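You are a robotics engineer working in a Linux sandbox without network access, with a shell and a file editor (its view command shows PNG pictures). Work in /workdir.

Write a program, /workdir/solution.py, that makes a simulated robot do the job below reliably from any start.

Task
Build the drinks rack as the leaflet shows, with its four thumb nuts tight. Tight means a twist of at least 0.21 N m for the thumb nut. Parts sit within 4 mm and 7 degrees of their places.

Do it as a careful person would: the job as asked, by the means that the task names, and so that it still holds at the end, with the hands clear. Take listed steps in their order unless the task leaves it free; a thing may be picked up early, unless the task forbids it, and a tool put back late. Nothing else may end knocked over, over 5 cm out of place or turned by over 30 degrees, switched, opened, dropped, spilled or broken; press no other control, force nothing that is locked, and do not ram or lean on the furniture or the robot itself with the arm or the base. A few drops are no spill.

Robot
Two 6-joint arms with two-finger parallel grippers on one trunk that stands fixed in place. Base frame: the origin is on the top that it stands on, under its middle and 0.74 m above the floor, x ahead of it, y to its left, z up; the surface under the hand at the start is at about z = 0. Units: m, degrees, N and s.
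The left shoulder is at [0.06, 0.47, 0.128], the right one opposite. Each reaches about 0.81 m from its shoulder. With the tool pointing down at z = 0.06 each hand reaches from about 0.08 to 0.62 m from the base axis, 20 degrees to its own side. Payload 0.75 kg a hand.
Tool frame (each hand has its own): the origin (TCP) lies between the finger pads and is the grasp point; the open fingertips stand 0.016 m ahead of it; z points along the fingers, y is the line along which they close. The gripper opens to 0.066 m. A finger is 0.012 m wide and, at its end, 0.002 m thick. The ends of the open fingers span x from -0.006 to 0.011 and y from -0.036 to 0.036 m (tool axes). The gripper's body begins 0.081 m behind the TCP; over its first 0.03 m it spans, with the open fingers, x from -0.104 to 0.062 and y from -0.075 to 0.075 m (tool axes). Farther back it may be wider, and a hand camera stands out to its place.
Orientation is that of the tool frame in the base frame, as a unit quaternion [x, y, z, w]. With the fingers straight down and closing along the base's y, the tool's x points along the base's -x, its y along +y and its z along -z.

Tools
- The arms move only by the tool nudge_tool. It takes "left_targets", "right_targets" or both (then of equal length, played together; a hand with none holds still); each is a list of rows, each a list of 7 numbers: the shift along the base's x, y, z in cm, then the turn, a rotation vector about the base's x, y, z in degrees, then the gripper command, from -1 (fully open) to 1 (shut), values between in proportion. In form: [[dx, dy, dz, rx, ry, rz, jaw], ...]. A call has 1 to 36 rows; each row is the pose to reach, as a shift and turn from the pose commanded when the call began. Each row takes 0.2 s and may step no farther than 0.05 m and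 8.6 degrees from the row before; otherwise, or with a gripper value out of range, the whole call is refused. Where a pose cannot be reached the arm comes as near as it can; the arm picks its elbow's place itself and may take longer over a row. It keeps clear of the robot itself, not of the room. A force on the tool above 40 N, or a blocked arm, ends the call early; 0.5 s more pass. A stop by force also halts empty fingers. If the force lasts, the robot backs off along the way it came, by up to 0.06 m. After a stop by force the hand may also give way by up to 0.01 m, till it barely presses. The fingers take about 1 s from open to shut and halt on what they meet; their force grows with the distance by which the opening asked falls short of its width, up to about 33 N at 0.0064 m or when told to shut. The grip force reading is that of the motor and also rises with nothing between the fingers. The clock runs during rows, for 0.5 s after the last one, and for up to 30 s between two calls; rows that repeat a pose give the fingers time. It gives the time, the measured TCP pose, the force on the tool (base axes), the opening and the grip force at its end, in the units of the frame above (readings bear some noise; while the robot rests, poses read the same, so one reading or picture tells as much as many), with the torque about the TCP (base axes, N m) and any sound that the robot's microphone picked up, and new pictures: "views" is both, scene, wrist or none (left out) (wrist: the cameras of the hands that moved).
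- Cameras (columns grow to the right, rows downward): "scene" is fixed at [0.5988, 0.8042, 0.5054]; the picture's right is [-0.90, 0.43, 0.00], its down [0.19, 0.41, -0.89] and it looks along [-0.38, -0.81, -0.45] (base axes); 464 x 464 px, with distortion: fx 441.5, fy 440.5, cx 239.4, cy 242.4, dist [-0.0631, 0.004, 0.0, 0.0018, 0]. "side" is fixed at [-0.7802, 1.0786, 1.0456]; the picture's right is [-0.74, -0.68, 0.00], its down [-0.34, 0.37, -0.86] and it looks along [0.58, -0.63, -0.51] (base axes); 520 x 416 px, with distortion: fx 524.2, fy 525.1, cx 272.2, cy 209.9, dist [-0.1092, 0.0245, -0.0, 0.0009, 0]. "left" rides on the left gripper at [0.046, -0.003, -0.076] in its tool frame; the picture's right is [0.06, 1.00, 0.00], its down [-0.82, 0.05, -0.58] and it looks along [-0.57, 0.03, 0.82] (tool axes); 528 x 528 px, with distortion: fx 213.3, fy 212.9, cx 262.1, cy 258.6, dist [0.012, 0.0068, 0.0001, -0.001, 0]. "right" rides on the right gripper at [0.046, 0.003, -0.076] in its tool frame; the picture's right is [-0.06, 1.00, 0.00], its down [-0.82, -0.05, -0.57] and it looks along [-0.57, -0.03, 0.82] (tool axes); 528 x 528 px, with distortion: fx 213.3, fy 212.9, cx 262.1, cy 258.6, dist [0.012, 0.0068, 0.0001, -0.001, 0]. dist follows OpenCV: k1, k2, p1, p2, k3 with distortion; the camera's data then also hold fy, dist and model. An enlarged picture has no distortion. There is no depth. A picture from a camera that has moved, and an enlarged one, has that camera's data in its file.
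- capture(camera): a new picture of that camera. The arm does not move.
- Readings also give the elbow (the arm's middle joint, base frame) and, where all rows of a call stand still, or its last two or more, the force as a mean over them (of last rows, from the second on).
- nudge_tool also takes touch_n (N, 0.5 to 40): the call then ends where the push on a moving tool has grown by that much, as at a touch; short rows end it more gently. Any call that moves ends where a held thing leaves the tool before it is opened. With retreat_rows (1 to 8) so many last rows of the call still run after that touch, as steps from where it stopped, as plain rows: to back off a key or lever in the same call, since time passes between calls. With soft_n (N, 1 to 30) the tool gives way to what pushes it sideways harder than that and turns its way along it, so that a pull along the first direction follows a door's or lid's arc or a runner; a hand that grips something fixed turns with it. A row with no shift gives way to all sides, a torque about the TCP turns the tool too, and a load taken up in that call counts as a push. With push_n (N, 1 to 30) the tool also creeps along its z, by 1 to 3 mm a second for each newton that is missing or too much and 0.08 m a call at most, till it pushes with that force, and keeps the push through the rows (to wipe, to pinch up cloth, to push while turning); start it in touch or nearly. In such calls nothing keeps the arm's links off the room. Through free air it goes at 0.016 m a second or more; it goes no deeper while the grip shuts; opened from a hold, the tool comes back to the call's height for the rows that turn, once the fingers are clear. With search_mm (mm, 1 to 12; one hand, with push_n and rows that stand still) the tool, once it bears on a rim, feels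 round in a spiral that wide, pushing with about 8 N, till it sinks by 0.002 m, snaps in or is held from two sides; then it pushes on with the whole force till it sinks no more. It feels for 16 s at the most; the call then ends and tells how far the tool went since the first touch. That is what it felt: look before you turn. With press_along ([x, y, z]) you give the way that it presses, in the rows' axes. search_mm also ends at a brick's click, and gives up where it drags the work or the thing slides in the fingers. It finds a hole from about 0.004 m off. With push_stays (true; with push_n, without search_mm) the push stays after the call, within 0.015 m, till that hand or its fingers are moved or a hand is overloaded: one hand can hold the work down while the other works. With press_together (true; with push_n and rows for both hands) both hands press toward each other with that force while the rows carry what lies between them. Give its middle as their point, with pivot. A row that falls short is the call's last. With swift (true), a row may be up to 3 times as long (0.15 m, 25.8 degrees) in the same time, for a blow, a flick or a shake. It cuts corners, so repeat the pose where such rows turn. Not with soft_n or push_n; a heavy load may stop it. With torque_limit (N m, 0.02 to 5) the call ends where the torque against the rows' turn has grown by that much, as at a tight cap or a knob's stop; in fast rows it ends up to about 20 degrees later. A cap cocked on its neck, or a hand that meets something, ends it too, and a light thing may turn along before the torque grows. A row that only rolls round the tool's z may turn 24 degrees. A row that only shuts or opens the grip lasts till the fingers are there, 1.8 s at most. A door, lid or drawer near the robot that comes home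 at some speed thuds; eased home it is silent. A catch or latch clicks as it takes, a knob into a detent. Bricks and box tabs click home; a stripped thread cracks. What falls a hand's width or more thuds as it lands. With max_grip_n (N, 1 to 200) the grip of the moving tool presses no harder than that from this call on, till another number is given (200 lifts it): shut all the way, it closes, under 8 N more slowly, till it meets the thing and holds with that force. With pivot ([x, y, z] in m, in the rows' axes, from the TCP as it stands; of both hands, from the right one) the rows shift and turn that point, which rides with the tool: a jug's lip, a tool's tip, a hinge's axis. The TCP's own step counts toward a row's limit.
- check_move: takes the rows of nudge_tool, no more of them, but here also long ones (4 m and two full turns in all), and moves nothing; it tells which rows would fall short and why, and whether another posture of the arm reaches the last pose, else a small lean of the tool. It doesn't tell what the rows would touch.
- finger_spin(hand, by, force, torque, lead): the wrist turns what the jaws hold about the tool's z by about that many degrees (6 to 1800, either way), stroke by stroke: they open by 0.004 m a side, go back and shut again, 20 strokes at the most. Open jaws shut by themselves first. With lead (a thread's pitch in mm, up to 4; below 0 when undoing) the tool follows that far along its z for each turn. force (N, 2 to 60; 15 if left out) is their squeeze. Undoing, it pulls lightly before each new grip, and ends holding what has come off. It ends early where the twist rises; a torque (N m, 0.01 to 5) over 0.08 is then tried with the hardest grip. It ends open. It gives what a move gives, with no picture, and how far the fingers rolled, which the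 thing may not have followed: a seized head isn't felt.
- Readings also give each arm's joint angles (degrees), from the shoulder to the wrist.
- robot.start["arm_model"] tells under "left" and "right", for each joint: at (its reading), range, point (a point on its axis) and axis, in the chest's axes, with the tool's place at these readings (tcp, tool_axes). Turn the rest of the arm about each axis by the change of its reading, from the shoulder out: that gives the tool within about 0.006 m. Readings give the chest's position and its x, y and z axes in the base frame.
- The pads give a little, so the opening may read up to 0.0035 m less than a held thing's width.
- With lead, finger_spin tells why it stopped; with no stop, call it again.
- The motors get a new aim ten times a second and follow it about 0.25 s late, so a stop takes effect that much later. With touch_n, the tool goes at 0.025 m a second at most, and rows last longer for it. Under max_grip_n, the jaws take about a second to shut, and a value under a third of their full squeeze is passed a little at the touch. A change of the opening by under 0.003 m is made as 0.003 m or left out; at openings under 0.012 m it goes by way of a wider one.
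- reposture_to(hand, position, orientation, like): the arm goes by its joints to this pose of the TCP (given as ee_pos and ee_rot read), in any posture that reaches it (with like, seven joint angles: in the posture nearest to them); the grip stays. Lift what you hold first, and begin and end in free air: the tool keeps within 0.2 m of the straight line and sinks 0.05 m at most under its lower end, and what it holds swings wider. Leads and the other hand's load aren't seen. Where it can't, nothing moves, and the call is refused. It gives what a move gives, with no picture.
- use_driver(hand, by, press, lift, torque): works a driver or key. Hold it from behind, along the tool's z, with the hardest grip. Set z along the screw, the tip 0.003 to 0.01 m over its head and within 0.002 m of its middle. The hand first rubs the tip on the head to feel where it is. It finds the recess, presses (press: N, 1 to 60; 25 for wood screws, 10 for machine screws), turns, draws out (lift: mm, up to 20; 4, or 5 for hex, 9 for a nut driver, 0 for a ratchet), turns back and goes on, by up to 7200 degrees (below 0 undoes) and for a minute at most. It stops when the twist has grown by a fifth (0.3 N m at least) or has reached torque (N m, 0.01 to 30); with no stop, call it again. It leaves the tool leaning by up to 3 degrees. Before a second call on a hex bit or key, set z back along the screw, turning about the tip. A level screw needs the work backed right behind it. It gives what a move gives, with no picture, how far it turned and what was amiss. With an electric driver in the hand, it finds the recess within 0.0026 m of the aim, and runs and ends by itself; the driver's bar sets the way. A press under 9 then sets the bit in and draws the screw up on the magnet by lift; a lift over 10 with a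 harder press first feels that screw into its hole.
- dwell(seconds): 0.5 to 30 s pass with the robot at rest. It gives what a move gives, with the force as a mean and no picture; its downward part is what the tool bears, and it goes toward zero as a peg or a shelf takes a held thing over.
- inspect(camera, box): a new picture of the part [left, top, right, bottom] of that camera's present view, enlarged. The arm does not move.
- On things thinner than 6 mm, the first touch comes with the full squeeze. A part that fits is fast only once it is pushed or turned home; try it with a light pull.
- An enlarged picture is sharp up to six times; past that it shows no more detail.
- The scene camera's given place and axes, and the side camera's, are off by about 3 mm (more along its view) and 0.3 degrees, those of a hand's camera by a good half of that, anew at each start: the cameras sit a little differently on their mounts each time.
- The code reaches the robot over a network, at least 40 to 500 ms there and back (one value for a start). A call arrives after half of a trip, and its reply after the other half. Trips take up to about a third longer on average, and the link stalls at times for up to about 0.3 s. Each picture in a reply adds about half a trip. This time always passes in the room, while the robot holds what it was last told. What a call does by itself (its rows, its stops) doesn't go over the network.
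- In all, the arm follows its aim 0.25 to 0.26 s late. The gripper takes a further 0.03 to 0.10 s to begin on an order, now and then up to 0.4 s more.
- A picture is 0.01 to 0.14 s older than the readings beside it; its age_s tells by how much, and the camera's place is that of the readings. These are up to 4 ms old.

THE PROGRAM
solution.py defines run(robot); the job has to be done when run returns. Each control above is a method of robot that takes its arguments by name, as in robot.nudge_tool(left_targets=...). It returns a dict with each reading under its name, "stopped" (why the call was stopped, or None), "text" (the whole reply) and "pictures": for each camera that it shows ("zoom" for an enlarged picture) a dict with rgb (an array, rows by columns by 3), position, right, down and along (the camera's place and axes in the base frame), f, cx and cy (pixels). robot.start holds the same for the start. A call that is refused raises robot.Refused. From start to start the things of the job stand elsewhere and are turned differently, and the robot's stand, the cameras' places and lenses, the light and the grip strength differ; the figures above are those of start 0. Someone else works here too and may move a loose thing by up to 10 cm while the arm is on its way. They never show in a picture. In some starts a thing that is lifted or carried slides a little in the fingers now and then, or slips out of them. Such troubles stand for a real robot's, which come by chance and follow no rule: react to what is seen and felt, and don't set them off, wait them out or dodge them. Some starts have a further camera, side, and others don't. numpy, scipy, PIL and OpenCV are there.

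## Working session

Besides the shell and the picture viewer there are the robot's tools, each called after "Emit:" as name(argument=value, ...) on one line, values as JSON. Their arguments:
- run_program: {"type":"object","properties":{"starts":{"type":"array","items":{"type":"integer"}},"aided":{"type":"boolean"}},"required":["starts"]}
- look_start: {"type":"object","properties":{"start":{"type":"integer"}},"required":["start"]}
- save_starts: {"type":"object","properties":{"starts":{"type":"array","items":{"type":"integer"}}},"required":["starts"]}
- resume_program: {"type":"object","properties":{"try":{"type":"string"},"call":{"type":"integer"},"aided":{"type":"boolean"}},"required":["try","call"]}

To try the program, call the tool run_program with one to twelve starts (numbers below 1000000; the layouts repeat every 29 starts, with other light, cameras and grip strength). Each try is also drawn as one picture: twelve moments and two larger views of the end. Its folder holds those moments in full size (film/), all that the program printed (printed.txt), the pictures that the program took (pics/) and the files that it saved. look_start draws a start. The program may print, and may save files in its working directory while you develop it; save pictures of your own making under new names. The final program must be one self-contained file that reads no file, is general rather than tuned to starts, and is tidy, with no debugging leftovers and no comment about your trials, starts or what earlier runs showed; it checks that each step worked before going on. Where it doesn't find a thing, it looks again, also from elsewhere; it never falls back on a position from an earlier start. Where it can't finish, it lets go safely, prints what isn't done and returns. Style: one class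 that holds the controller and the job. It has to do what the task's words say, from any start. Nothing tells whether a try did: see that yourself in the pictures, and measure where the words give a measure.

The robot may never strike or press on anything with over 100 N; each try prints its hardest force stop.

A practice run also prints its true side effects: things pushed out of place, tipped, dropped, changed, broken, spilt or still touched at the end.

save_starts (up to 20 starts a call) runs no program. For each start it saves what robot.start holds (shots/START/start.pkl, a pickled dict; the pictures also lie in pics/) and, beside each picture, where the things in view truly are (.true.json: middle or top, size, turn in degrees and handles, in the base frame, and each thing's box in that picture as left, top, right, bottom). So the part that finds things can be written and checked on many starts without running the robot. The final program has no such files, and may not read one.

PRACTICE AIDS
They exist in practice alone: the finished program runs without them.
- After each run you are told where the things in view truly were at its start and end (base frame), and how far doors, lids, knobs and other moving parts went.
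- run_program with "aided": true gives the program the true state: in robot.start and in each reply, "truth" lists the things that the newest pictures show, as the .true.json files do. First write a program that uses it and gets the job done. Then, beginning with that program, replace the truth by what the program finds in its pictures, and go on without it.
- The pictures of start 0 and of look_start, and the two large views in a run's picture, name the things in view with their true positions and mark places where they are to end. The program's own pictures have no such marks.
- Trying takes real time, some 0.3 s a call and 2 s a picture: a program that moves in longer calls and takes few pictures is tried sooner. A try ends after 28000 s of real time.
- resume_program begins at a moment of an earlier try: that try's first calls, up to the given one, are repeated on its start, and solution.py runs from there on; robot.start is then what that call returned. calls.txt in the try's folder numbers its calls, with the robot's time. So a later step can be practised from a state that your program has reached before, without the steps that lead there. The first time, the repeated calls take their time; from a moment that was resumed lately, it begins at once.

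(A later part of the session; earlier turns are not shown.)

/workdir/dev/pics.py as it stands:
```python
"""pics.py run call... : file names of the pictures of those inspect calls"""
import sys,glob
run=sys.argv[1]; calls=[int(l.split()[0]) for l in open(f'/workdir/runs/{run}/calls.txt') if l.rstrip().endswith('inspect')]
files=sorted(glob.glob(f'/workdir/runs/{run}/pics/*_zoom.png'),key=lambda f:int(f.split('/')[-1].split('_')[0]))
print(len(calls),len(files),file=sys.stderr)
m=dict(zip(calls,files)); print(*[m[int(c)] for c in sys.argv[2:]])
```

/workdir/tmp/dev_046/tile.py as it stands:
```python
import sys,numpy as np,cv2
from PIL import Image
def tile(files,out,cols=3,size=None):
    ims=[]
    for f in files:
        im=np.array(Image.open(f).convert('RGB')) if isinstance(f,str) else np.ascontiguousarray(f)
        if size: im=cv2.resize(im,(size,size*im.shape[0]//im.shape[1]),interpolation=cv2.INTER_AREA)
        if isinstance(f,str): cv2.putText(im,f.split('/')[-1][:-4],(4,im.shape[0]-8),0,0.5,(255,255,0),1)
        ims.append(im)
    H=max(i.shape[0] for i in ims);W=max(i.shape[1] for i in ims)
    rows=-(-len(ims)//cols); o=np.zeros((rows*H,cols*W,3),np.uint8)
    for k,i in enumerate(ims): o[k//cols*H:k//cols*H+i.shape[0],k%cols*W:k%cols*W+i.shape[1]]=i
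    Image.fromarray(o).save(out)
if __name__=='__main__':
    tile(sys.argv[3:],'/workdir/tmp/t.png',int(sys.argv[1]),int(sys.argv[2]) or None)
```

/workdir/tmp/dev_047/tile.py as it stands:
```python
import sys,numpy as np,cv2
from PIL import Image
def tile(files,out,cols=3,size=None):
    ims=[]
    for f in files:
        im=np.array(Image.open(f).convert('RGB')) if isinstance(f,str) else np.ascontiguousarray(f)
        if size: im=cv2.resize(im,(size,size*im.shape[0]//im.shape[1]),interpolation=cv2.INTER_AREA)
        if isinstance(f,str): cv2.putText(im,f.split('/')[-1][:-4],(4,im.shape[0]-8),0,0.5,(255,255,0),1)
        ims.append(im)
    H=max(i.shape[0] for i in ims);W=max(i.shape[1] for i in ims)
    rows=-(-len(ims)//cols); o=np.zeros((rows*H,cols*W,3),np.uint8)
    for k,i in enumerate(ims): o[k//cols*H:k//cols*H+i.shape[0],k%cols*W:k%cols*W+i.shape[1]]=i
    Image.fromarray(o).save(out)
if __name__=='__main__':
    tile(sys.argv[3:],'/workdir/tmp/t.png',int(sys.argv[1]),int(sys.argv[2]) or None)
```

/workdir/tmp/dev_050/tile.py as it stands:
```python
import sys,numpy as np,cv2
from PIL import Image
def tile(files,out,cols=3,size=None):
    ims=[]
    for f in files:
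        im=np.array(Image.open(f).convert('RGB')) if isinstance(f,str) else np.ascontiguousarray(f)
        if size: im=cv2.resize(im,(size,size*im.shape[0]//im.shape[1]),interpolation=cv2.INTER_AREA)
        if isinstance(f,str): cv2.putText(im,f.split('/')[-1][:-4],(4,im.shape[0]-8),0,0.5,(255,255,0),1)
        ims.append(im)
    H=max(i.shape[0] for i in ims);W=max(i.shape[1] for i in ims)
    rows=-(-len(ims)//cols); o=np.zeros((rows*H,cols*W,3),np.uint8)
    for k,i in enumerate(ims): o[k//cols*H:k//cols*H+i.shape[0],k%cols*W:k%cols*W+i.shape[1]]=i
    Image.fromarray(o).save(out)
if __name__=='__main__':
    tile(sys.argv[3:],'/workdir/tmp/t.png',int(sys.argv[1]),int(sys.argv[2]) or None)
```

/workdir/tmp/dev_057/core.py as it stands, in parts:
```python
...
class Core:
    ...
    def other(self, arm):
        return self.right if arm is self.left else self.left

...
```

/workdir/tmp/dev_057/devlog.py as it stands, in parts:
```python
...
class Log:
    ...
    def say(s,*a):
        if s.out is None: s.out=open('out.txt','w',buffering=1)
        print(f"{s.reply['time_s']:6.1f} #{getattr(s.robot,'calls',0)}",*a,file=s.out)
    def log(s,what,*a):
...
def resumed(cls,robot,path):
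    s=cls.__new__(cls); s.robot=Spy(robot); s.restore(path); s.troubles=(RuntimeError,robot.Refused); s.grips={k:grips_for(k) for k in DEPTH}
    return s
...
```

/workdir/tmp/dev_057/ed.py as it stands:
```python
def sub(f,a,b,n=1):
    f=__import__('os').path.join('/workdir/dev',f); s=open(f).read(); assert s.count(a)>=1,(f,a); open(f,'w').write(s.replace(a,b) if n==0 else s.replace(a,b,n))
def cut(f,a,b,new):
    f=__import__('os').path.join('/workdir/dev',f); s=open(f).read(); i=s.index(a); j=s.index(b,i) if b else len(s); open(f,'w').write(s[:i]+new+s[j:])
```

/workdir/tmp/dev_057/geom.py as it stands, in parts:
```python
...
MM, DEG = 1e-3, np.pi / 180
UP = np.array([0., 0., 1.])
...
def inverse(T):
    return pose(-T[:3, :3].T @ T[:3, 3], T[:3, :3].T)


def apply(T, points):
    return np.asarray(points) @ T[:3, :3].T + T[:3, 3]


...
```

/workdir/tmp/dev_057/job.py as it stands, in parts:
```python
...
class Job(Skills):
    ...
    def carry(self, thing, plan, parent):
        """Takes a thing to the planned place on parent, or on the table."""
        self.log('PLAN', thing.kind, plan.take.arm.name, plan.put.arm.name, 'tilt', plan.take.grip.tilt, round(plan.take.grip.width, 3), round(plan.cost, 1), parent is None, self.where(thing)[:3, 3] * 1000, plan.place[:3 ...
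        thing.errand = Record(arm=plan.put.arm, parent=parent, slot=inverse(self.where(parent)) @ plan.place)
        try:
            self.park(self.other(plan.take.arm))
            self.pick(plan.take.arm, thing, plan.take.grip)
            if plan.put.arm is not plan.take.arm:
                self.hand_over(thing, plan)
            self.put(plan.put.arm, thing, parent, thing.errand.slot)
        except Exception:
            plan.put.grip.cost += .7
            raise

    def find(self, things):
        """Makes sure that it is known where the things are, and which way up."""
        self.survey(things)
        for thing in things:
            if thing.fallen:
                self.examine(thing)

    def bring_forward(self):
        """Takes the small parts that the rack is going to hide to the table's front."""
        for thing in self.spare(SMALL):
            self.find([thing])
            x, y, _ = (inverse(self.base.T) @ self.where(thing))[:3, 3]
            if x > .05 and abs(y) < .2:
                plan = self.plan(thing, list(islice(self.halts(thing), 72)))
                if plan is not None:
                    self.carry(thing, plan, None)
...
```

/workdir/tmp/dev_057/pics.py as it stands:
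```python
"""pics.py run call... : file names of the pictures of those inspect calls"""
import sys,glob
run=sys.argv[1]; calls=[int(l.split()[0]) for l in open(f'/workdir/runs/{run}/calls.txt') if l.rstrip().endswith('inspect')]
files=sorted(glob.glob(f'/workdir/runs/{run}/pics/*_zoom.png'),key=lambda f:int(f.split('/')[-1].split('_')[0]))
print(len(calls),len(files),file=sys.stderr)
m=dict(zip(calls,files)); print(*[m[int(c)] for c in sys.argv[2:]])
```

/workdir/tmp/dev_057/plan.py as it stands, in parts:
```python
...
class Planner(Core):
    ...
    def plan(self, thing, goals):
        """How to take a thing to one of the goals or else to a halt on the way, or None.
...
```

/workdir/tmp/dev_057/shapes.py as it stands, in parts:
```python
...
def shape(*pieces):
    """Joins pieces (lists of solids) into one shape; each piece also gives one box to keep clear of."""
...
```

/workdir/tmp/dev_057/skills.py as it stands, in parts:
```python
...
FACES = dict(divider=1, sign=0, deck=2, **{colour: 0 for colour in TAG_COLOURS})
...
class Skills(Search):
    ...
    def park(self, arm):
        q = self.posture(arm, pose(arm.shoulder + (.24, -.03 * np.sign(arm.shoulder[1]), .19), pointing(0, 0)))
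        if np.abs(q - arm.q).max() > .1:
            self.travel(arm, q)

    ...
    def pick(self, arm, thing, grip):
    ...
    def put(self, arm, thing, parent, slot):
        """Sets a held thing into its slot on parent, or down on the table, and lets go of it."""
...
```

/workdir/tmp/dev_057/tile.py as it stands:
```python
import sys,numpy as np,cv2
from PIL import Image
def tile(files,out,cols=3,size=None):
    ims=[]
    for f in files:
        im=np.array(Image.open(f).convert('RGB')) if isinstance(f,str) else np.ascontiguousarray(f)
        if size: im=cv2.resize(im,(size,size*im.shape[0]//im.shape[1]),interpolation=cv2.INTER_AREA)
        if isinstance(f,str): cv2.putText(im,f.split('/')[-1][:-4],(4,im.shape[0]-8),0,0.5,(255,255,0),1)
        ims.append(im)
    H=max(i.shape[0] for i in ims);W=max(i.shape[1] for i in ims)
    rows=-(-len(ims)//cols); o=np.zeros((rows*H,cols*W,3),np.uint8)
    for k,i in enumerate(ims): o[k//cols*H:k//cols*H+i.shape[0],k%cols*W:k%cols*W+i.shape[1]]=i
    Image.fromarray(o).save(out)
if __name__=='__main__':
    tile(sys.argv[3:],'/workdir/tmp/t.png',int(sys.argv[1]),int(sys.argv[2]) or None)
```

```bash
cd /workdir && cat > solution.py <<'E'
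def run(robot):
    print(robot.start.get('stopped'))
    print(robot.start.get('text'))
E
python3 - <<'E'
import glob,subprocess
out=[]
for run,cs in (('057_start236',(938,940)),('057_start229',(1032,1034))):
    out+=subprocess.run(['python3','dev/pics.py',run,*map(str,cs)],capture_output=True,text=True,cwd='/workdir').stdout.split()
subprocess.run(['python3','dev/tile.py','4','330',*out],cwd='/workdir')
E
cp tmp/t.png tmp/st.png
```

```text
(no output)
```

Emit:
resume_program(try="057_start236", call=942)

```text
start 236: the program ran to its end; ended at 1691 s after 0 calls; force stops 0; side effects: none; picture: runs/058_start236/film.png
truly, at the start (base frame, m): upper deck middle [0.353, 0.272, 0.015], turned -4.0 degrees; rack post middle [0.495, -0.253, 0.091], turned -90.0 degrees; bay divider middle [0.295, -0.262, 0.033], turned -90.0 degrees; rack post middle [0.495, -0.311, 0.091], turned -90.0 degrees; bay divider middle [0.295, -0.314, 0.033], turned -90.0 degrees; rack post middle [0.495, -0.369, 0.091], turned -90.0 degrees; bay divider middle [0.295, -0.366, 0.033], turned -90.0 degrees; rack post middle [0.495, -0.427, 0.091], turned -90.0 degrees; bay divider middle [0.295, -0.418, 0.033], turned -90.0 degrees; red bay tag middle [0.133, -0.203, 0.015], turned -81.0 degrees; orange bay tag middle [0.22, -0.144, 0.015], turned 162.0 degrees; yellow bay tag middle [0.179, -0.031, 0.015], turned 132.0 degrees; green bay tag middle [0.289, 0.4, 0.015], turned -67.0 degrees; blue bay tag middle [0.479, -0.178, 0.015], turned -22.0 degrees; purple bay tag middle [0.243, 0.006, 0.015], turned 82.0 degrees; drinks sign middle [0.405, -0.34, 0.038], turned -90.0 degrees
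truly, at the end (base frame, m): upper deck middle [0.36, -0.015, 0.169], turned -90.0 degrees; rack post middle [0.304, 0.13, 0.101], turned -1.0 degrees; bay divider middle [0.295, -0.262, 0.033], turned -90.0 degrees; rack post middle [0.416, 0.13, 0.101], turned 88.0 degrees; bay divider middle [0.295, -0.314, 0.033], turned -90.0 degrees; rack post middle [0.303, -0.16, 0.101], turned 0.0 degrees; bay divider middle [0.362, -0.058, 0.043], turned -90.0 degrees; rack post middle [0.416, -0.16, 0.101], turned -92.0 degrees; bay divider middle [0.362, 0.028, 0.043], turned -90.0 degrees; red bay tag middle [0.133, -0.203, 0.015], turned -81.0 degrees; orange bay tag middle [0.22, -0.144, 0.015], turned 162.0 degrees; yellow bay tag middle [0.179, -0.031, 0.015], turned 132.0 degrees; green bay tag middle [0.298, 0.071, 0.033], turned -90.0 degrees; blue bay tag middle [0.297, -0.014, 0.033], turned 90.0 degrees; purple bay tag middle [0.297, -0.1, 0.033], turned 90.0 degrees; drinks sign middle [0.405, -0.34, 0.038], turned -90.0 degrees
None
time_s: 1690.7
left_ee_pos: [0.2178, 0.4472, 0.0337]
left_ee_rot: [0.343, 0.939, -0.006, 0.006]
left_ft_force: [0.1, -0.1, 1.8]
left_ft_torque: [-0.01, 0.05, -0.04]
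left_gripper_width: 0.0381
left_finger_force: 0.1
left_joint angles: [7.3, -25.1, 0.0, 154.7, 1.0, 49.8, -33.5]
left_elbow: [-0.0129, 0.4788, 0.4249]
left hand out of reach, approached as far as the arm can: row 1 (row 1: the arm would meet the robot's body; short by 0.006 m and 0.0 degrees)
right_ee_pos: [0.3045, -0.4423, 0.3184]
right_ee_rot: [0.021, 0.999, -0.016, 0.02]
right_ft_force: [1.5, 0.4, 2.7]
right_ft_torque: [0.04, 0.02, 0.06]
right_gripper_width: 0.0614
right_finger_force: 0.1
right_joint angles: [8.2, -20.2, 0.0, 93.2, -2.3, 105.0, 10.0]
right_elbow: [0.013, -0.477, 0.43]
left joints allow a turn about the tool's z of: [0.0, -80.0]
chest position: [0.0001, 0.0001, 0.128]
chest axes: [[1.0, 0.0, 0.0], [0.0, 1.0, 0.0], [0.0, 0.0, 1.0]]
```

Emit:
resume_program(try="057_start229", call=1035)

```text
start 229: the program ran to its end; ended at 1806 s after 0 calls; force stops 0; side effects: none; picture: runs/059_start229/film.png
truly, at the start (base frame, m): upper deck middle [0.32, 0.241, 0.015], turned -2.0 degrees; rack post middle [0.445, -0.303, 0.091], turned -90.0 degrees; bay divider middle [0.245, -0.312, 0.033], turned -90.0 degrees; rack post middle [0.445, -0.361, 0.091], turned -90.0 degrees; bay divider middle [0.245, -0.364, 0.033], turned -90.0 degrees; rack post middle [0.445, -0.419, 0.091], turned -90.0 degrees; bay divider middle [0.245, -0.416, 0.033], turned -90.0 degrees; rack post middle [0.445, -0.477, 0.091], turned -90.0 degrees; bay divider middle [0.245, -0.468, 0.033], turned -90.0 degrees; red bay tag middle [0.335, 0.131, 0.015], turned 2.0 degrees; orange bay tag middle [0.159, 0.015, 0.015], turned 33.0 degrees; yellow bay tag middle [0.102, 0.059, 0.015], turned -12.0 degrees; green bay tag middle [0.217, 0.358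, 0.015], turned 75.0 degrees; blue bay tag middle [0.43, -0.113, 0.015], turned -125.0 degrees; purple bay tag middle [0.18, -0.113, 0.015], turned -42.0 degrees; drinks sign middle [0.355, -0.39, 0.038], turned -90.0 degrees
truly, at the end (base frame, m): upper deck middle [0.311, -0.065, 0.169], turned -90.0 degrees; rack post middle [0.254, -0.21, 0.101], turned 0.0 degrees; bay divider middle [0.245, -0.312, 0.033], turned -90.0 degrees; rack post middle [0.366, -0.21, 0.101], turned -92.0 degrees; bay divider middle [0.245, -0.364, 0.033], turned -90.0 degrees; rack post middle [0.255, 0.08, 0.101], turned 0.0 degrees; bay divider middle [0.311, -0.108, 0.043], turned -90.0 degrees; rack post middle [0.366, 0.08, 0.101], turned -2.0 degrees; bay divider middle [0.312, -0.022, 0.043], turned -90.0 degrees; red bay tag middle [0.335, 0.131, 0.015], turned 2.0 degrees; orange bay tag middle [0.187, -0.038, 0.015], turned -89.0 degrees; yellow bay tag middle [0.102, 0.059, 0.015], turned -12.0 degrees; green bay tag middle [0.247, 0.022, 0.033], turned 90.0 degrees; blue bay tag middle [0.246, -0.064, 0.033], turned -90.0 degrees; purple bay tag middle [0.247, -0.15, 0.033], turned -90.0 degrees; drinks sign middle [0.355, -0.39, 0.038], turned -90.0 degrees
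None
time_s: 1806.3
left_ee_pos: [0.0135, 0.3364, 0.0432]
left_ee_rot: [0.77, 0.637, -0.015, 0.005]
left_ft_force: [0.3, -1.2, 2.1]
left_ft_torque: [0.06, 0.0, -0.03]
left_gripper_width: 0.0384
left_finger_force: 0.1
left_joint angles: [108.7, -32.7, 0.0, 157.2, 0.4, 53.8, 7.5]
left_elbow: [0.0959, 0.576, 0.413]
left hand out of reach, approached as far as the arm can: row 1 (row 1: the arm would meet the robot's body; short by 0.004 m and 2.0 degrees)
right_ee_pos: [0.2974, -0.4469, 0.3163]
right_ee_rot: [-0.035, 0.999, -0.038, -0.01]
right_ft_force: [1.0, 0.0, 1.1]
right_ft_torque: [0.0, -0.05, 0.03]
right_gripper_width: 0.0613
right_finger_force: 0.1
right_joint angles: [9.1, -19.5, 0.0, 93.1, -4.4, 108.0, 3.7]
right_elbow: [0.0172, -0.4769, 0.431]
left joints allow a turn about the tool's z of: [10.0, 0.0]
chest position: [0.0, -0.0001, 0.128]
chest axes: [[1.0, 0.0, 0.0], [0.0, 1.0, 0.0], [0.0, 0.0, 1.0]]
```

Emit:
resume_program(try="057_start236", call=1143)

```text
start 236: the program ran to its end; ended at 2074 s after 0 calls; force stops 0; side effects: none; picture: runs/060_start236/film.png
truly, at the start (base frame, m): upper deck middle [0.353, 0.272, 0.015], turned -4.0 degrees; rack post middle [0.495, -0.253, 0.091], turned -90.0 degrees; bay divider middle [0.295, -0.262, 0.033], turned -90.0 degrees; rack post middle [0.495, -0.311, 0.091], turned -90.0 degrees; bay divider middle [0.295, -0.314, 0.033], turned -90.0 degrees; rack post middle [0.495, -0.369, 0.091], turned -90.0 degrees; bay divider middle [0.295, -0.366, 0.033], turned -90.0 degrees; rack post middle [0.495, -0.427, 0.091], turned -90.0 degrees; bay divider middle [0.295, -0.418, 0.033], turned -90.0 degrees; red bay tag middle [0.133, -0.203, 0.015], turned -81.0 degrees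; orange bay tag middle [0.22, -0.144, 0.015], turned 162.0 degrees; yellow bay tag middle [0.179, -0.031, 0.015], turned 132.0 degrees; green bay tag middle [0.289, 0.4, 0.015], turned -67.0 degrees; blue bay tag middle [0.479, -0.178, 0.015], turned -22.0 degrees; purple bay tag middle [0.243, 0.006, 0.015], turned 82.0 degrees; drinks sign middle [0.405, -0.34, 0.038], turned -90.0 degrees
truly, at the end (base frame, m): upper deck middle [0.36, -0.015, 0.169], turned -90.0 degrees; rack post middle [0.304, 0.13, 0.101], turned -1.0 degrees; bay divider middle [0.295, -0.262, 0.033], turned -90.0 degrees; rack post middle [0.416, 0.13, 0.101], turned 89.0 degrees; bay divider middle [0.295, -0.314, 0.033], turned -90.0 degrees; rack post middle [0.303, -0.16, 0.101], turned -1.0 degrees; bay divider middle [0.362, -0.058, 0.043], turned -90.0 degrees; rack post middle [0.416, -0.16, 0.101], turned -91.0 degrees; bay divider middle [0.362, 0.028, 0.043], turned -90.0 degrees; red bay tag middle [0.133, -0.203, 0.015], turned -81.0 degrees; orange bay tag middle [0.22, -0.144, 0.015], turned 162.0 degrees; yellow bay tag middle [0.179, -0.031, 0.015], turned 132.0 degrees; green bay tag middle [0.298, 0.071, 0.033], turned -90.0 degrees; blue bay tag middle [0.297, -0.014, 0.033], turned 90.0 degrees; purple bay tag middle [0.297, -0.1, 0.033], turned 90.0 degrees; drinks sign middle [0.421, -0.015, 0.202], turned -90.0 degrees
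None
time_s: 2074.3
left_ee_pos: [0.2886, -0.0131, 0.3169]
left_ee_rot: [-0.017, 0.909, -0.007, 0.417]
left_ft_force: [-0.4, 1.7, -0.6]
left_mean force: [-0.23, 2.56, -0.93]
left_ft_torque: [0.04, 0.04, -0.07]
left_gripper_width: 0.0659
left_finger_force: 0.1
left_joint angles: [80.9, 30.6, 0.0, 41.8, -48.8, 94.9, 72.9]
left_elbow: [0.092, 0.2691, 0.3561]
right_ee_pos: [0.4235, -0.0101, 0.2128]
right_ee_rot: [-0.673, 0.692, 0.165, 0.2]
right_ft_force: [-3.0, -3.5, -1.4]
right_mean force: [-3.59, -3.49, -2.26]
right_ft_torque: [0.0, -0.05, 0.02]
right_gripper_width: 0.017
right_finger_force: 0.0
right_joint angles: [45.6, 31.1, 0.0, 52.8, 18.9, 72.6, -44.8]
right_elbow: [0.2039, -0.3229, 0.354]
right joints allow a turn about the tool's z of: [220.0, -130.0]
chest position: [0.0001, 0.0001, 0.128]
chest axes: [[1.0, 0.0, 0.0], [0.0, 1.0, 0.0], [0.0, 0.0, 1.0]]
```

```bash
cd /workdir && cp tmp/final_057.py solution.py && md5sum solution.py
```

```text
6438168bf558001b7af6bab0206536df  solution.py
```

View /workdir/tmp/st.png

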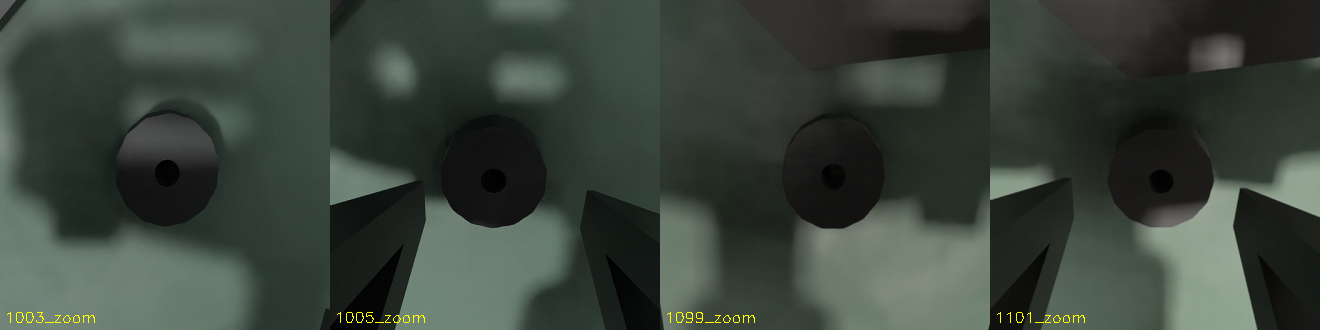

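```bash
cd /workdir && python3 - <<'E'
import re,glob,numpy as np
rows=[]
for d in sorted(glob.glob('/workdir/runs/04[78]_*/out.txt')):
    kind=None
    for l in open(d):
        l=re.sub(r'^\s*[\d.]+ ','',l.rstrip())
        if 'PLAN' in l:
            kind=l.split()[2]; z=re.findall(r'\[([^]]*)\]',l)[1].split()[2]
        elif kind in('divider','sign') and 'placed' in l:
            v=np.array(re.search(r'\[([^]]*)\]',l)[1].split(),float)
            rows.append((kind,float(z)>100,d.split('/')[-2],v)); kind=None
for k,up in (('divider',False),('divider',True),('sign',True)):
    a=1 if k=='divider' else 0
    v=np.array([r[3] for r in rows if r[0]==k and r[1]==up])
    o=np.argsort(np.abs(v[:,a]))
    print(k,up,len(v)); print('  across',np.round(v[o,a],1)); print('  lean  ',np.round(v[o,4-a],1))
E
grep -n "^FACES\|^SEATED" dev/*.py; sed -n '/^def /p;/^class /p' dev/devlog.py; cat /tmp/chaos2.py | head -60
```

```text
divider False 44
  across [-0.  -0.  -0.  -0.   0.  -0.   0.  -0.   0.1  0.1  0.1  0.1  0.1 -0.1
 -0.2  0.2  0.2  0.2 -0.2  0.2 -0.2 -0.2 -0.2 -0.2 -0.2 -0.2  0.3 -0.3
 -0.3 -0.3 -0.3 -0.3  0.3 -0.4 -0.4 -0.4  0.4 -0.5 -0.5 -0.6  0.6 -1.
  1.1  1.3]
  lean   [-0.1 -0.5 -0.5 -0.3 -0.4 -0.7 -0.3 -0.9 -0.8 -0.6 -0.3 -0.4 -0.3 -0.2
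 -0.2 -0.7 -1.8 -0.4 -1.  -0.4 -0.5 -0.5 -1.  -0.9  0.1 -0.4 -1.1 -0.3
 -0.4 -0.6 -0.1 -0.7 -0.9 -0.3  0.1 -0.1 -2.1 -1.2 -0.2  0.3  0.3  0.1
 -3.8 -3.8]
divider True 43
  across [ 0.   0.1 -0.1 -0.1 -0.1  0.1  0.1  0.1 -0.1  0.2 -0.2  0.2 -0.2 -0.3
 -0.3 -0.3 -0.4  0.4 -0.4 -0.4 -0.4 -0.4 -0.5 -0.5 -0.5 -0.5 -0.5 -0.5
 -0.5 -0.6 -0.6 -0.6 -0.6 -0.7 -0.7 -0.7  0.7 -0.7 -0.8 -0.9 -0.9 -1.4
 -1.9]
  lean   [ 1.1  1.2  0.1 -0.1 -1.4  0.5  1.  -1.6  1.1  1.7 -1.1  0.9  1.5  0.4
  0.6 -1.7  0.2  0.5  0.5 -0.1  0.5  0.7  0.2 -1.  -1.2  0.4 -0.2  0.3
 -1.5  0.9  0.6 -0.6  0.2  0.4  0.4  0.7  1.3  1.   0.5  0.6  0.7  4.1
  2.9]
sign True 21
  across [ 0.   0.   0.   0.1  0.1 -0.1  0.2 -0.2  0.2  0.2  0.2  0.3  0.3 -0.3
  0.3  0.5  0.6 -1.9  2.3  2.5 -2.6]
  lean   [-0.5  0.2  0.  -0.2 -0.4  0.1  0.2 -0.3 -0.4 -0.1 -0.1 -0.  -0.2 -0.6
 -0.3  0.3 -0.  -2.7  2.4  3.3 -4.7]
dev/skills.py:9:SEATED = doubts(1, 1, 1.5, 1.5)
dev/skills.py:18:FACES = dict(divider=1, sign=0, deck=2, **{colour: 0 for colour in TAG_COLOURS})
def draw(view,*edges):
class Log:
class Spy:
def _save(s):
def _load(s,path):
def resumed(cls,robot,path):
def _peek(s,point,name,half=22):

class C(X):
    """Lets go of chosen parts on their way, to practise the recoveries."""
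    doom=(); now=None; troubles=(Exception,)
    def travel(s,arm,q,corners=None):
        th=s.held(arm)
        if th is not None and s.now in s.doom and q is not None:
            s.doom=[d for d in s.doom if d!=s.now]
            way=corners or s.route(arm,q); path=[arm.q]
            for c in way: path+=s.between(path[-1],c,.028)
            f=s.dice.uniform(.7,1); k=int(f*len(path))
            if k: s.follow(arm,path[1:k+1])
            at=s.where(th)[:3,3]; s.say('DROPPING',th.kind,round(f,2),at*1000)
            try: s.set_fingers(arm,arm.width+.012)
            finally:
                s.robot.dwell(seconds=1); s.peek(at*[1,1,.3],f'drop{s.robot.calls}',90); s.save()
        super().travel(arm,q,corners)
    def upto(s,n,most=8,only=None):
        while (k:=next((k for k,st in enumerate(s.steps[:n]) if not st.done),None)) is not None:
            st=s.steps[k]; s.now=k; st.tries+=1
            if st.tries>most:
                s.say('FAILED STEP',k,st.kind); s.save()
                for o in s.steps:
                    if o.kind==st.kind and o.parent is st.parent: o.done=True
                continue
            try: s.carry_out(st)
            except s.troubles as e: s.say('TROUBLE',e); s.recover()
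            if st.done: s.caution=0; s.say('STEP DONE',k,st.kind,st.tries); s.save()
def chaos(robot,doom,n):
    s=C(Spy(robot)); s.doom=doom; s.dice=np.random.default_rng(int(abs(robot.start['left_ee_pos'][0]*1e4+robot.start['right_ee_pos'][1]*1e6)))
    try:
        try: s.survey(s.everything,thorough=True)
        except s.troubles as e: s.say('TROUBLE',e); s.recover()
        s.upto(n)
    except Exception: s.say(traceback.format_exc()); s.save()
```

```bash
cd /workdir && python3 - <<'E'
import sys; sys.path.insert(0,'dev')
from ed import *
sub('job.py',"""            self.put(plan.put.arm, thing, parent, thing.errand.slot)
        except Exception:
            plan.put.grip.cost += .7
            raise
""","""            self.put(plan.put.arm, thing, parent, thing.errand.slot)
            if parent is not None and thing.kind in ('divider', 'sign'):
                self.straighten(plan.put.arm, thing, plan.put.grip)
        except Exception:
            plan.put.grip.cost += .7
            raise

    def straighten(self, arm, card, grip):
        \"\"\"Sets a card in anew, twice at the most, if it has tipped against the wall of its slot.\"\"\"
        parent, slot = card.errand.parent, card.errand.slot
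        for _ in range(2):
            top = apply(inverse(slot) @ card.T, card.shape.high * UP)
            self.log('  TOP', card.kind, top * 1000)
            if abs(top[FACES[card.kind]]) < 2 * MM:
                return
            self.log('STRAIGHTEN', card.kind)
            self.park(self.other(arm))
            self.pick(arm, card, grip)
            self.put(arm, card, parent, slot)
""")
E
python3 - <<'E'
import re,glob,numpy as np,os
for d in sorted(glob.glob('/workdir/runs/04[78]_*/out.txt')):
    kind=None
    for l in open(d):
        l=re.sub(r'^\s*[\d.]+ ','',l.rstrip())
        if 'PLAN' in l: kind=l.split()[2]
        elif kind in('divider','sign') and 'placed' in l:
            v=np.array(re.search(r'\[([^]]*)\]',l)[1].split(),float)
            top=v[1]-25*np.radians(v[3]) if kind=='divider' else v[0]+30*np.radians(v[4])
            if abs(top)>1.4:
                n=int(l.split()[0][1:]); st=sorted(int(os.path.basename(f)[5:-4]) for f in glob.glob(os.path.dirname(d)+'/state*.pkl'))
                print(d.split('/')[-2],kind,n,round(top,1),[s for s in st if abs(s-n)<50])
            kind=None
E
cat dev/build.py; sed -n '/^def _save/,/^def _peek/p' dev/devlog.py
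```

```text
047_start109 sign 1178 3.6 [1143, 1178, 1215]
047_start116 sign 1154 -3.3 [1119, 1154, 1187]
048_start118 sign 1320 -5.1 [1289, 1320, 1354]
048_start123 divider 194 3.0 [161, 197, 233]
048_start124 divider 189 2.7 [152, 192, 224]
048_start126 divider 1281 -3.2 [1249, 1281, 1315]
048_start127 sign 1193 4.2 [1162, 1193, 1230]
048_start137 divider 1218 -3.3 [1177, 1218, 1250]
"""build.py final|debug [tail-file] : joins the modules into /workdir/solution.py"""
import sys,re,os
D='/workdir/dev/'; mode=sys.argv[1]; out=os.environ.get('OUT','/workdir/solution.py')
tops,bodies=[],[]
for m in 'geom shapes sight core plan search skills job'.split():
    s=open(D+m+'.py').read(); s=re.sub(r'^from (geom|shapes|sight|core|plan|search|skills) import \*\n','',s,flags=re.M)
    s=re.sub(r'^U = .*\n','',s,flags=re.M)
    k=re.search(r'^class \w+(\(\w+\))?:\n',s,flags=re.M)
    tops.append((s[:k.start()] if k else s).strip('\n'))
    if k: bodies.append(s[k.end():].strip('\n'))
init=re.match(r'(.*?)\n\n(?=    # ---)',bodies[-1],flags=re.S); bodies[-1]=bodies[-1][init.end():]; bodies.insert(0,init.group(1))
head=open(D+'head.txt').read()
text=head+'\n\n\n'.join(t for t in tops if t)+'\n\n\nclass RackBuilder:\n    """Keeps a picture of the table and of its own errors, and builds the rack step by step."""\n\n'+'\n\n'.join(bodies)+'\n'
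if mode=='final':
    text=text.replace("    def log(self, *a):\n        pass\n\n","")
    text=re.sub(r'^ *self\.log\(.*\n','',text,flags=re.M)
    text=re.sub(r'^.*# LOG\n','',text,flags=re.M)
    text+='\n\ndef run(robot):\n    RackBuilder(robot).build()\n'
else:
    text="import os; os.environ['OMP_NUM_THREADS']=os.environ['OPENBLAS_NUM_THREADS']='1'\n"+text+open(D+'devlog.py').read().replace('from job import *','import traceback')+'\nclass X(Log,RackBuilder): pass\ncv2.setNumThreads(1)\n'
    text+=open(sys.argv[2]).read() if len(sys.argv)>2 else '''def run(robot):
    s=X(Spy(robot))
    try: s.build()
    except Exception: s.say(traceback.format_exc()); s.save()
'''
open(out,'w').write(text)
def _save(s):
    n=s.robot.calls+getattr(s,'offset',0); s.say('SAVED',n)
    pickle.dump({k:v for k,v in vars(s).items() if k not in('robot','out','grips','troubles')}|{'reply':{k:v for k,v in s.reply.items() if k!='pictures'}},open(f'state{n}.pkl','wb'))
def _load(s,path):
    vars(s).update(pickle.load(open(path,'rb'))); vars(s).setdefault('caution',0); vars(s).setdefault('deck_home',None); s.offset=int(path.split('state')[-1][:-4])
    if len(s.steps)==20:
        s.steps.insert(9,Record(kind='check',parent=s.base,slot=np.eye(4),thing=None,done=s.steps[9].done)); s.steps.append(Record(kind='check',parent=s.deck,slot=np.eye(4),thing=None,done=False))
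    for st in s.steps: vars(st).setdefault('tries',0)
    for a in s.arms: vars(a).setdefault('casts',[])
    for t in s.everything:
        t.shape=SHAPES[t.kind]; vars(t).setdefault('errand',None); vars(t).setdefault('fallen',False)
        if t.last is not None and t.last.ndim==1: t.last=pose(t.last)
Log.save=_save; Log.restore=_load
def resumed(cls,robot,path):
    s=cls.__new__(cls); s.robot=Spy(robot); s.restore(path); s.troubles=(RuntimeError,robot.Refused); s.grips={k:grips_for(k) for k in DEPTH}
    return s
def _peek(s,point,name,half=22):
```

```bash
cd /workdir && cat > /tmp/tail.py <<'E'
CASES=[('048_start118',1320),('048_start127',1193),('048_start126',1281),('048_start137',1218),('048_start123',197),('048_start124',192)]
def run(robot):
    def gap(c): return abs(float(open(f'/workdir/runs/{c[0]}/calls.txt').read().splitlines()[c[1]-1].split()[1])-robot.start['time_s'])
    name,n=min(CASES,key=gap)
    s=resumed(X,robot,f'/workdir/runs/{name}/state{n}.pkl'); s.say('CASE',name,n)
    st=[t for t in s.steps if t.done][-1]; th=st.thing; arm=th.errand.arm
    try:
        s.straighten(arm,th,arm.grip)
        s.park(arm); s.park(s.other(arm))
    except Exception: s.say(traceback.format_exc())
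E
python3 dev/build.py debug /tmp/tail.py
```

```text
(no output)
```

Emit:
resume_program(try="048_start118", call=1320)

```text
start 118: the program ran to its end; ended at 2042 s after 42 calls; force stops 0; side effects: none; picture: runs/061_start118/film.png
truly, at the start (base frame, m): upper deck middle [0.372, 0.295, 0.015], turned -2.0 degrees; rack post middle [0.495, -0.253, 0.091], turned -90.0 degrees; bay divider middle [0.295, -0.262, 0.033], turned -90.0 degrees; rack post middle [0.495, -0.311, 0.091], turned -90.0 degrees; bay divider middle [0.295, -0.314, 0.033], turned -90.0 degrees; rack post middle [0.495, -0.369, 0.091], turned -90.0 degrees; bay divider middle [0.295, -0.366, 0.033], turned -90.0 degrees; rack post middle [0.495, -0.427, 0.091], turned -90.0 degrees; bay divider middle [0.295, -0.418, 0.033], turned -90.0 degrees; red bay tag middle [0.181, -0.188, 0.015], turned 141.0 degrees; orange bay tag middle [0.121, -0.029, 0.015], turned 97.0 degrees; yellow bay tag middle [0.482, 0.014, 0.015], turned -10.0 degrees; green bay tag middle [0.088, 0.069, 0.015], turned -104.0 degrees; purple bay tag middle [0.477, -0.046, 0.015], turned -103.0 degrees; drinks sign middle [0.405, -0.34, 0.038], turned -90.0 degrees; thumb nut middle [0.313, 0.486, 0.008], turned -110.0 degrees
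truly, at the end (base frame, m): upper deck middle [0.361, -0.014, 0.169], turned -90.0 degrees; rack post middle [0.416, 0.13, 0.101], turned -2.0 degrees; bay divider middle [0.295, -0.262, 0.033], turned -90.0 degrees; rack post middle [0.304, -0.16, 0.101], turned -2.0 degrees; bay divider middle [0.295, -0.314, 0.033], turned -90.0 degrees; rack post middle [0.304, 0.13, 0.101], turned -1.0 degrees; bay divider middle [0.362, -0.057, 0.043], turned -90.0 degrees; rack post middle [0.416, -0.16, 0.101], turned -91.0 degrees; bay divider middle [0.362, 0.028, 0.043], turned -90.0 degrees; red bay tag middle [0.181, -0.188, 0.015], turned 141.0 degrees; orange bay tag middle [0.121, -0.029, 0.015], turned 97.0 degrees; yellow bay tag middle [0.196, -0.033, 0.015], turned -60.0 degrees; green bay tag middle [0.297, 0.071, 0.033], turned -90.0 degrees; purple bay tag middle [0.297, -0.101, 0.033], turned -90.0 degrees; drinks sign middle [0.424, -0.014, 0.202], turned -90.0 degrees; thumb nut middle [0.416, 0.13, 0.179], turned 158.0 degrees
```

Emit:
resume_program(try="048_start127", call=1193)

```text
start 127: the program ran to its end; ended at 1959 s after 34 calls; force stops 0; side effects: none; picture: runs/062_start127/film.png
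truly, at the start (base frame, m): upper deck middle [0.314, 0.234, 0.015], turned 1.0 degrees; rack post middle [0.445, -0.303, 0.091], turned -90.0 degrees; bay divider middle [0.245, -0.312, 0.033], turned -90.0 degrees; rack post middle [0.445, -0.361, 0.091], turned -90.0 degrees; bay divider middle [0.245, -0.364, 0.033], turned -90.0 degrees; rack post middle [0.445, -0.419, 0.091], turned -90.0 degrees; bay divider middle [0.245, -0.416, 0.033], turned -90.0 degrees; rack post middle [0.445, -0.477, 0.091], turned -90.0 degrees; bay divider middle [0.245, -0.468, 0.033], turned -90.0 degrees; red bay tag middle [0.184, -0.026, 0.015], turned 22.0 degrees; orange bay tag middle [0.444, 0.123, 0.015], turned 0.0 degrees; yellow bay tag middle [0.19, 0.078, 0.015], turned 81.0 degrees; green bay tag middle [0.182, -0.169, 0.015], turned 104.0 degrees; blue bay tag middle [0.007, -0.09, 0.015], turned 58.0 degrees; purple bay tag middle [0.102, -0.269, 0.015], turned -107.0 degrees; drinks sign middle [0.355, -0.39, 0.038], turned -90.0 degrees
truly, at the end (base frame, m): upper deck middle [0.31, -0.065, 0.169], turned -90.0 degrees; rack post middle [0.254, -0.21, 0.101], turned -2.0 degrees; bay divider middle [0.245, -0.312, 0.033], turned -90.0 degrees; rack post middle [0.366, -0.21, 0.101], turned -90.0 degrees; bay divider middle [0.245, -0.364, 0.033], turned -90.0 degrees; rack post middle [0.255, 0.081, 0.101], turned 0.0 degrees; bay divider middle [0.311, -0.108, 0.043], turned -90.0 degrees; rack post middle [0.366, 0.08, 0.101], turned 0.0 degrees; bay divider middle [0.312, -0.022, 0.043], turned -90.0 degrees; red bay tag middle [0.184, -0.026, 0.015], turned 22.0 degrees; orange bay tag middle [0.106, -0.029, 0.015], turned -91.0 degrees; yellow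 bay tag middle [0.19, 0.078, 0.015], turned 81.0 degrees; green bay tag middle [0.247, 0.021, 0.033], turned 90.0 degrees; blue bay tag middle [0.246, -0.065, 0.033], turned 90.0 degrees; purple bay tag middle [0.246, -0.151, 0.033], turned -90.0 degrees; drinks sign middle [0.374, -0.065, 0.202], turned -90.0 degrees
```

Emit:
resume_program(try="048_start126", call=1281)

```text
start 126: the program ran to its end; ended at 2089 s after 34 calls; force stops 0; side effects: none; picture: runs/063_start126/film.png
truly, at the start (base frame, m): upper deck middle [0.407, 0.307, 0.015], turned -3.0 degrees; rack post middle [0.495, -0.253, 0.091], turned -90.0 degrees; bay divider middle [0.295, -0.262, 0.033], turned -90.0 degrees; rack post middle [0.495, -0.311, 0.091], turned -90.0 degrees; bay divider middle [0.295, -0.314, 0.033], turned -90.0 degrees; rack post middle [0.495, -0.369, 0.091], turned -90.0 degrees; bay divider middle [0.295, -0.366, 0.033], turned -90.0 degrees; rack post middle [0.495, -0.427, 0.091], turned -90.0 degrees; bay divider middle [0.295, -0.418, 0.033], turned -90.0 degrees; red bay tag middle [0.042, 0.147, 0.015], turned -38.0 degrees; orange bay tag middle [0.147, -0.269, 0.015], turned 58.0 degrees; yellow bay tag middle [0.477, 0.148, 0.015], turned -104.0 degrees; green bay tag middle [0.16, 0.094, 0.015], turned 83.0 degrees; blue bay tag middle [0.112, -0.062, 0.015], turned -41.0 degrees; purple bay tag middle [0.194, -0.223, 0.015], turned 161.0 degrees; drinks sign middle [0.405, -0.34, 0.038], turned -90.0 degrees
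truly, at the end (base frame, m): upper deck middle [0.361, -0.014, 0.169], turned -90.0 degrees; rack post middle [0.416, 0.13, 0.101], turned -1.0 degrees; bay divider middle [0.363, 0.029, 0.197], turned 90.0 degrees; rack post middle [0.304, -0.16, 0.101], turned 88.0 degrees; bay divider middle [0.363, -0.057, 0.197], turned -90.0 degrees; rack post middle [0.304, 0.13, 0.101], turned -1.0 degrees; bay divider middle [0.362, -0.057, 0.043], turned -90.0 degrees; rack post middle [0.416, -0.16, 0.101], turned -92.0 degrees; bay divider middle [0.362, 0.028, 0.043], turned -90.0 degrees; red bay tag middle [0.042, 0.147, 0.015], turned -38.0 degrees; orange bay tag middle [0.147, -0.269, 0.015], turned 58.0 degrees; yellow bay tag middle [0.105, -0.001, 0.015], turned -91.0 degrees; green bay tag middle [0.297, 0.071, 0.033], turned 90.0 degrees; blue bay tag middle [0.297, -0.015, 0.033], turned -90.0 degrees; purple bay tag middle [0.297, -0.101, 0.033], turned -90.0 degrees; drinks sign middle [0.425, -0.015, 0.202], turned -90.0 degrees
```

Emit:
resume_program(try="048_start123", call=197)

```text
start 123: the program ran to its end; ended at 296 s after 1 calls; force stops 0; side effects: none; picture: runs/064_start123/film.png
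truly, at the start (base frame, m): upper deck middle [0.409, 0.297, 0.015], turned -1.0 degrees; rack post middle [0.495, -0.253, 0.091], turned -90.0 degrees; bay divider middle [0.295, -0.262, 0.033], turned -90.0 degrees; rack post middle [0.495, -0.311, 0.091], turned -90.0 degrees; bay divider middle [0.295, -0.314, 0.033], turned -90.0 degrees; rack post middle [0.495, -0.369, 0.091], turned -90.0 degrees; bay divider middle [0.295, -0.366, 0.033], turned -90.0 degrees; rack post middle [0.495, -0.427, 0.091], turned -90.0 degrees; bay divider middle [0.295, -0.418, 0.033], turned -90.0 degrees; red bay tag middle [0.242, 0.032, 0.015], turned 108.0 degrees; orange bay tag middle [0.193, 0.094, 0.015], turned -21.0 degrees; yellow bay tag middle [0.327, -0.206, 0.015], turned 152.0 degrees; green bay tag middle [0.16, 0.287, 0.015], turned 147.0 degrees; blue bay tag middle [0.178, -0.176, 0.015], turned -40.0 degrees; purple bay tag middle [0.119, -0.327, 0.015], turned 87.0 degrees; drinks sign middle [0.405, -0.34, 0.038], turned -90.0 degrees
truly, at the end (base frame, m): upper deck middle [0.409, 0.297, 0.015], turned -1.0 degrees; rack post middle [0.495, -0.253, 0.091], turned -90.0 degrees; bay divider middle [0.295, -0.262, 0.033], turned -90.0 degrees; rack post middle [0.495, -0.311, 0.091], turned -90.0 degrees; bay divider middle [0.295, -0.314, 0.033], turned -90.0 degrees; rack post middle [0.495, -0.369, 0.091], turned -90.0 degrees; bay divider middle [0.295, -0.366, 0.033], turned -90.0 degrees; rack post middle [0.495, -0.427, 0.091], turned -90.0 degrees; bay divider middle [0.362, 0.028, 0.043], turned -90.0 degrees; red bay tag middle [0.242, 0.032, 0.015], turned 108.0 degrees; orange bay tag middle [0.193, 0.094, 0.015], turned -21.0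 degrees; yellow bay tag middle [0.327, -0.206, 0.015], turned 152.0 degrees; green bay tag middle [0.297, 0.071, 0.033], turned 90.0 degrees; blue bay tag middle [0.297, -0.015, 0.033], turned -90.0 degrees; purple bay tag middle [0.297, -0.1, 0.033], turned 90.0 degrees; drinks sign middle [0.405, -0.34, 0.038], turned -90.0 degrees
```

```bash
cd /workdir && cp tmp/final_057.py solution.py; for d in runs/06[1-4]_*; do echo == $d; grep -E "CASE|TOP|STRAIGHTEN|gripped|lined|entered|seated|short|placed|Error|Trace" $d/out.txt | tr -s ' ' | cut -c1-130; done
```

```text
== runs/061_start118
1982.7 #0 CASE 048_start118 1320
1982.7 #0 TOP sign [-5.12 -0.6 58.85]
1982.7 #0 STRAIGHTEN sign
1995.0 #7 lined up [ 0.38 -0.41 -0.46 -0.15 0.13 0.31]
1997.6 #9 gripped 0.0039 26.6 [ 0.03 -0.13 0.95 0.11 -0.07 0.15]
2014.8 #23 lined up [ 0.01 -0.93 2.06 0.08 0.2 0.31]
2018.5 #27 lined up [-0.2 -0.78 0.04 -0.01 0.11 -0.24]
2022.0 #31 lined up [ 0.25 0.29 -0.29 0.33 -0.07 -0.23]
2023.2 #32 entered [ 0.12 0.22 8.06 0.16 -0.16 0.02] [3.7, 3.6, -0.7]
2024.8 #33 seated [-0.27 -0.12 0.23 -0.51 -0.77 0.31] [6.6, 7.8, 4.7]
2024.8 #36 short [ 0.31 -0.33 -0.34 -0.09 -0.82 0.1 ]
2030.9 #40 placed [ 0.24 -0.26 -0.24 -0.13 -0.45 -0.09]
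2030.9 #40 TOP sign [ 0. -0.19 59.76]
== runs/062_start127
1908.1 #0 CASE 048_start127 1193
1908.1 #0 TOP sign [ 4.22 -0.51 60.5 ]
1908.1 #0 STRAIGHTEN sign
1920.5 #7 lined up [ 0.58 -0.32 1.4 -0.05 0.09 -0.02]
1923.2 #9 gripped 0.0042 21.9 [-1.87 0.63 -0.37 0.03 0.16 0.12]
1939.2 #23 lined up [-0.4 0.38 -0.66 0.11 -0.03 0.04]
1940.5 #24 entered [ 1.28 0.06 7.84 0.02 -0.11 -0.06] [5.3, 5.9, 1.3]
1942.1 #25 seated [ 0.77 -0.34 0.73 -0.07 -0.05 0.09] [5.9, 6.8, 2.5]
1942.1 #28 short [-0.26 -0.52 0.8 -0.03 -0.08 -0.06]
1947.9 #32 placed [-0.26 -0.42 -0.2 0.04 0.03 0.04]
1947.9 #32 TOP sign [-0.25 -0.44 59.8 ]
== runs/063_start126
2041.7 #0 CASE 048_start126 1281
2041.7 #0 TOP divider [-0.23 -3.2 49.77]
2041.7 #0 STRAIGHTEN divider
2052.8 #7 lined up [ 0.45 -0.48 0.4 -0.03 -0.21 0. ]
2055.4 #9 gripped 0.0039 33.2 [-0.86 0.75 0.4 0.1 0.03 -0.1 ]
2070.5 #23 lined up [ 0.4 0.11 0.68 0.02 -0.17 -0.07]
2071.7 #24 entered [-0.15 -0.21 4.65 0.02 -0.04 0.03] [4.4, 6.5, 1.1]
2073.1 #25 seated [-0.65 -0.41 0.28 0.38 0.09 -0.07] [4.1, 3.9, 1.4]
2073.1 #28 short [-0.41 -0.58 -0.03 0.35 -0.01 -0.13]
2079.2 #32 placed [-0.3 -0.67 -0.38 0.62 0.04 -0.12]
2079.2 #32 TOP divider [-0.28 -0.94 49.62]
== runs/064_start123
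 290.6 #0 CASE 048_start123 197
 290.6 #0 TOP divider [-0.23 0.78 50.08]
```

```bash
cd /workdir && python3 dev/build.py final && python3 dev/lint.py solution.py | grep -v "np.log\|U, _\|U @"; awk 'length>120' solution.py | head; python3 -c "import ast;ast.parse(open('solution.py').read())"; diff tmp/final_057.py solution.py; cp solution.py tmp/final_065.py; rm -rf tmp/dev_065; mkdir tmp/dev_065; cp dev/*.py dev/head.txt tmp/dev_065/; md5sum solution.py; grep -n "open(\|truth\|import os\|pickle" solution.py
```

```text
unread attrs []
2225a2226,2227
>             if parent is not None and thing.kind in ('divider', 'sign'):
>                 self.straighten(plan.put.arm, thing, plan.put.grip)
2228a2231,2241
> 
>     def straighten(self, arm, card, grip):
>         """Sets a card in anew, twice at the most, if it has tipped against the wall of its slot."""
>         parent, slot = card.errand.parent, card.errand.slot
>         for _ in range(2):
>             top = apply(inverse(slot) @ card.T, card.shape.high * UP)
>             if abs(top[FACES[card.kind]]) < 2 * MM:
>                 return
>             self.park(self.other(arm))
>             self.pick(arm, card, grip)
>             self.put(arm, card, parent, slot)
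2435c3938f6cee815444895e5d03c7d6  solution.py
1552:    def in_the_open(self, thing):
1564:        shown = self.in_the_open(thing) and self.seen(arm, self.where(arm), thing) > .3
1572:            fit.good = fit.score > .62 and fit.count > 25 and cover > .45 and self.in_the_open(thing)
1771:            if eye is not None and self.in_the_open(thing):
```

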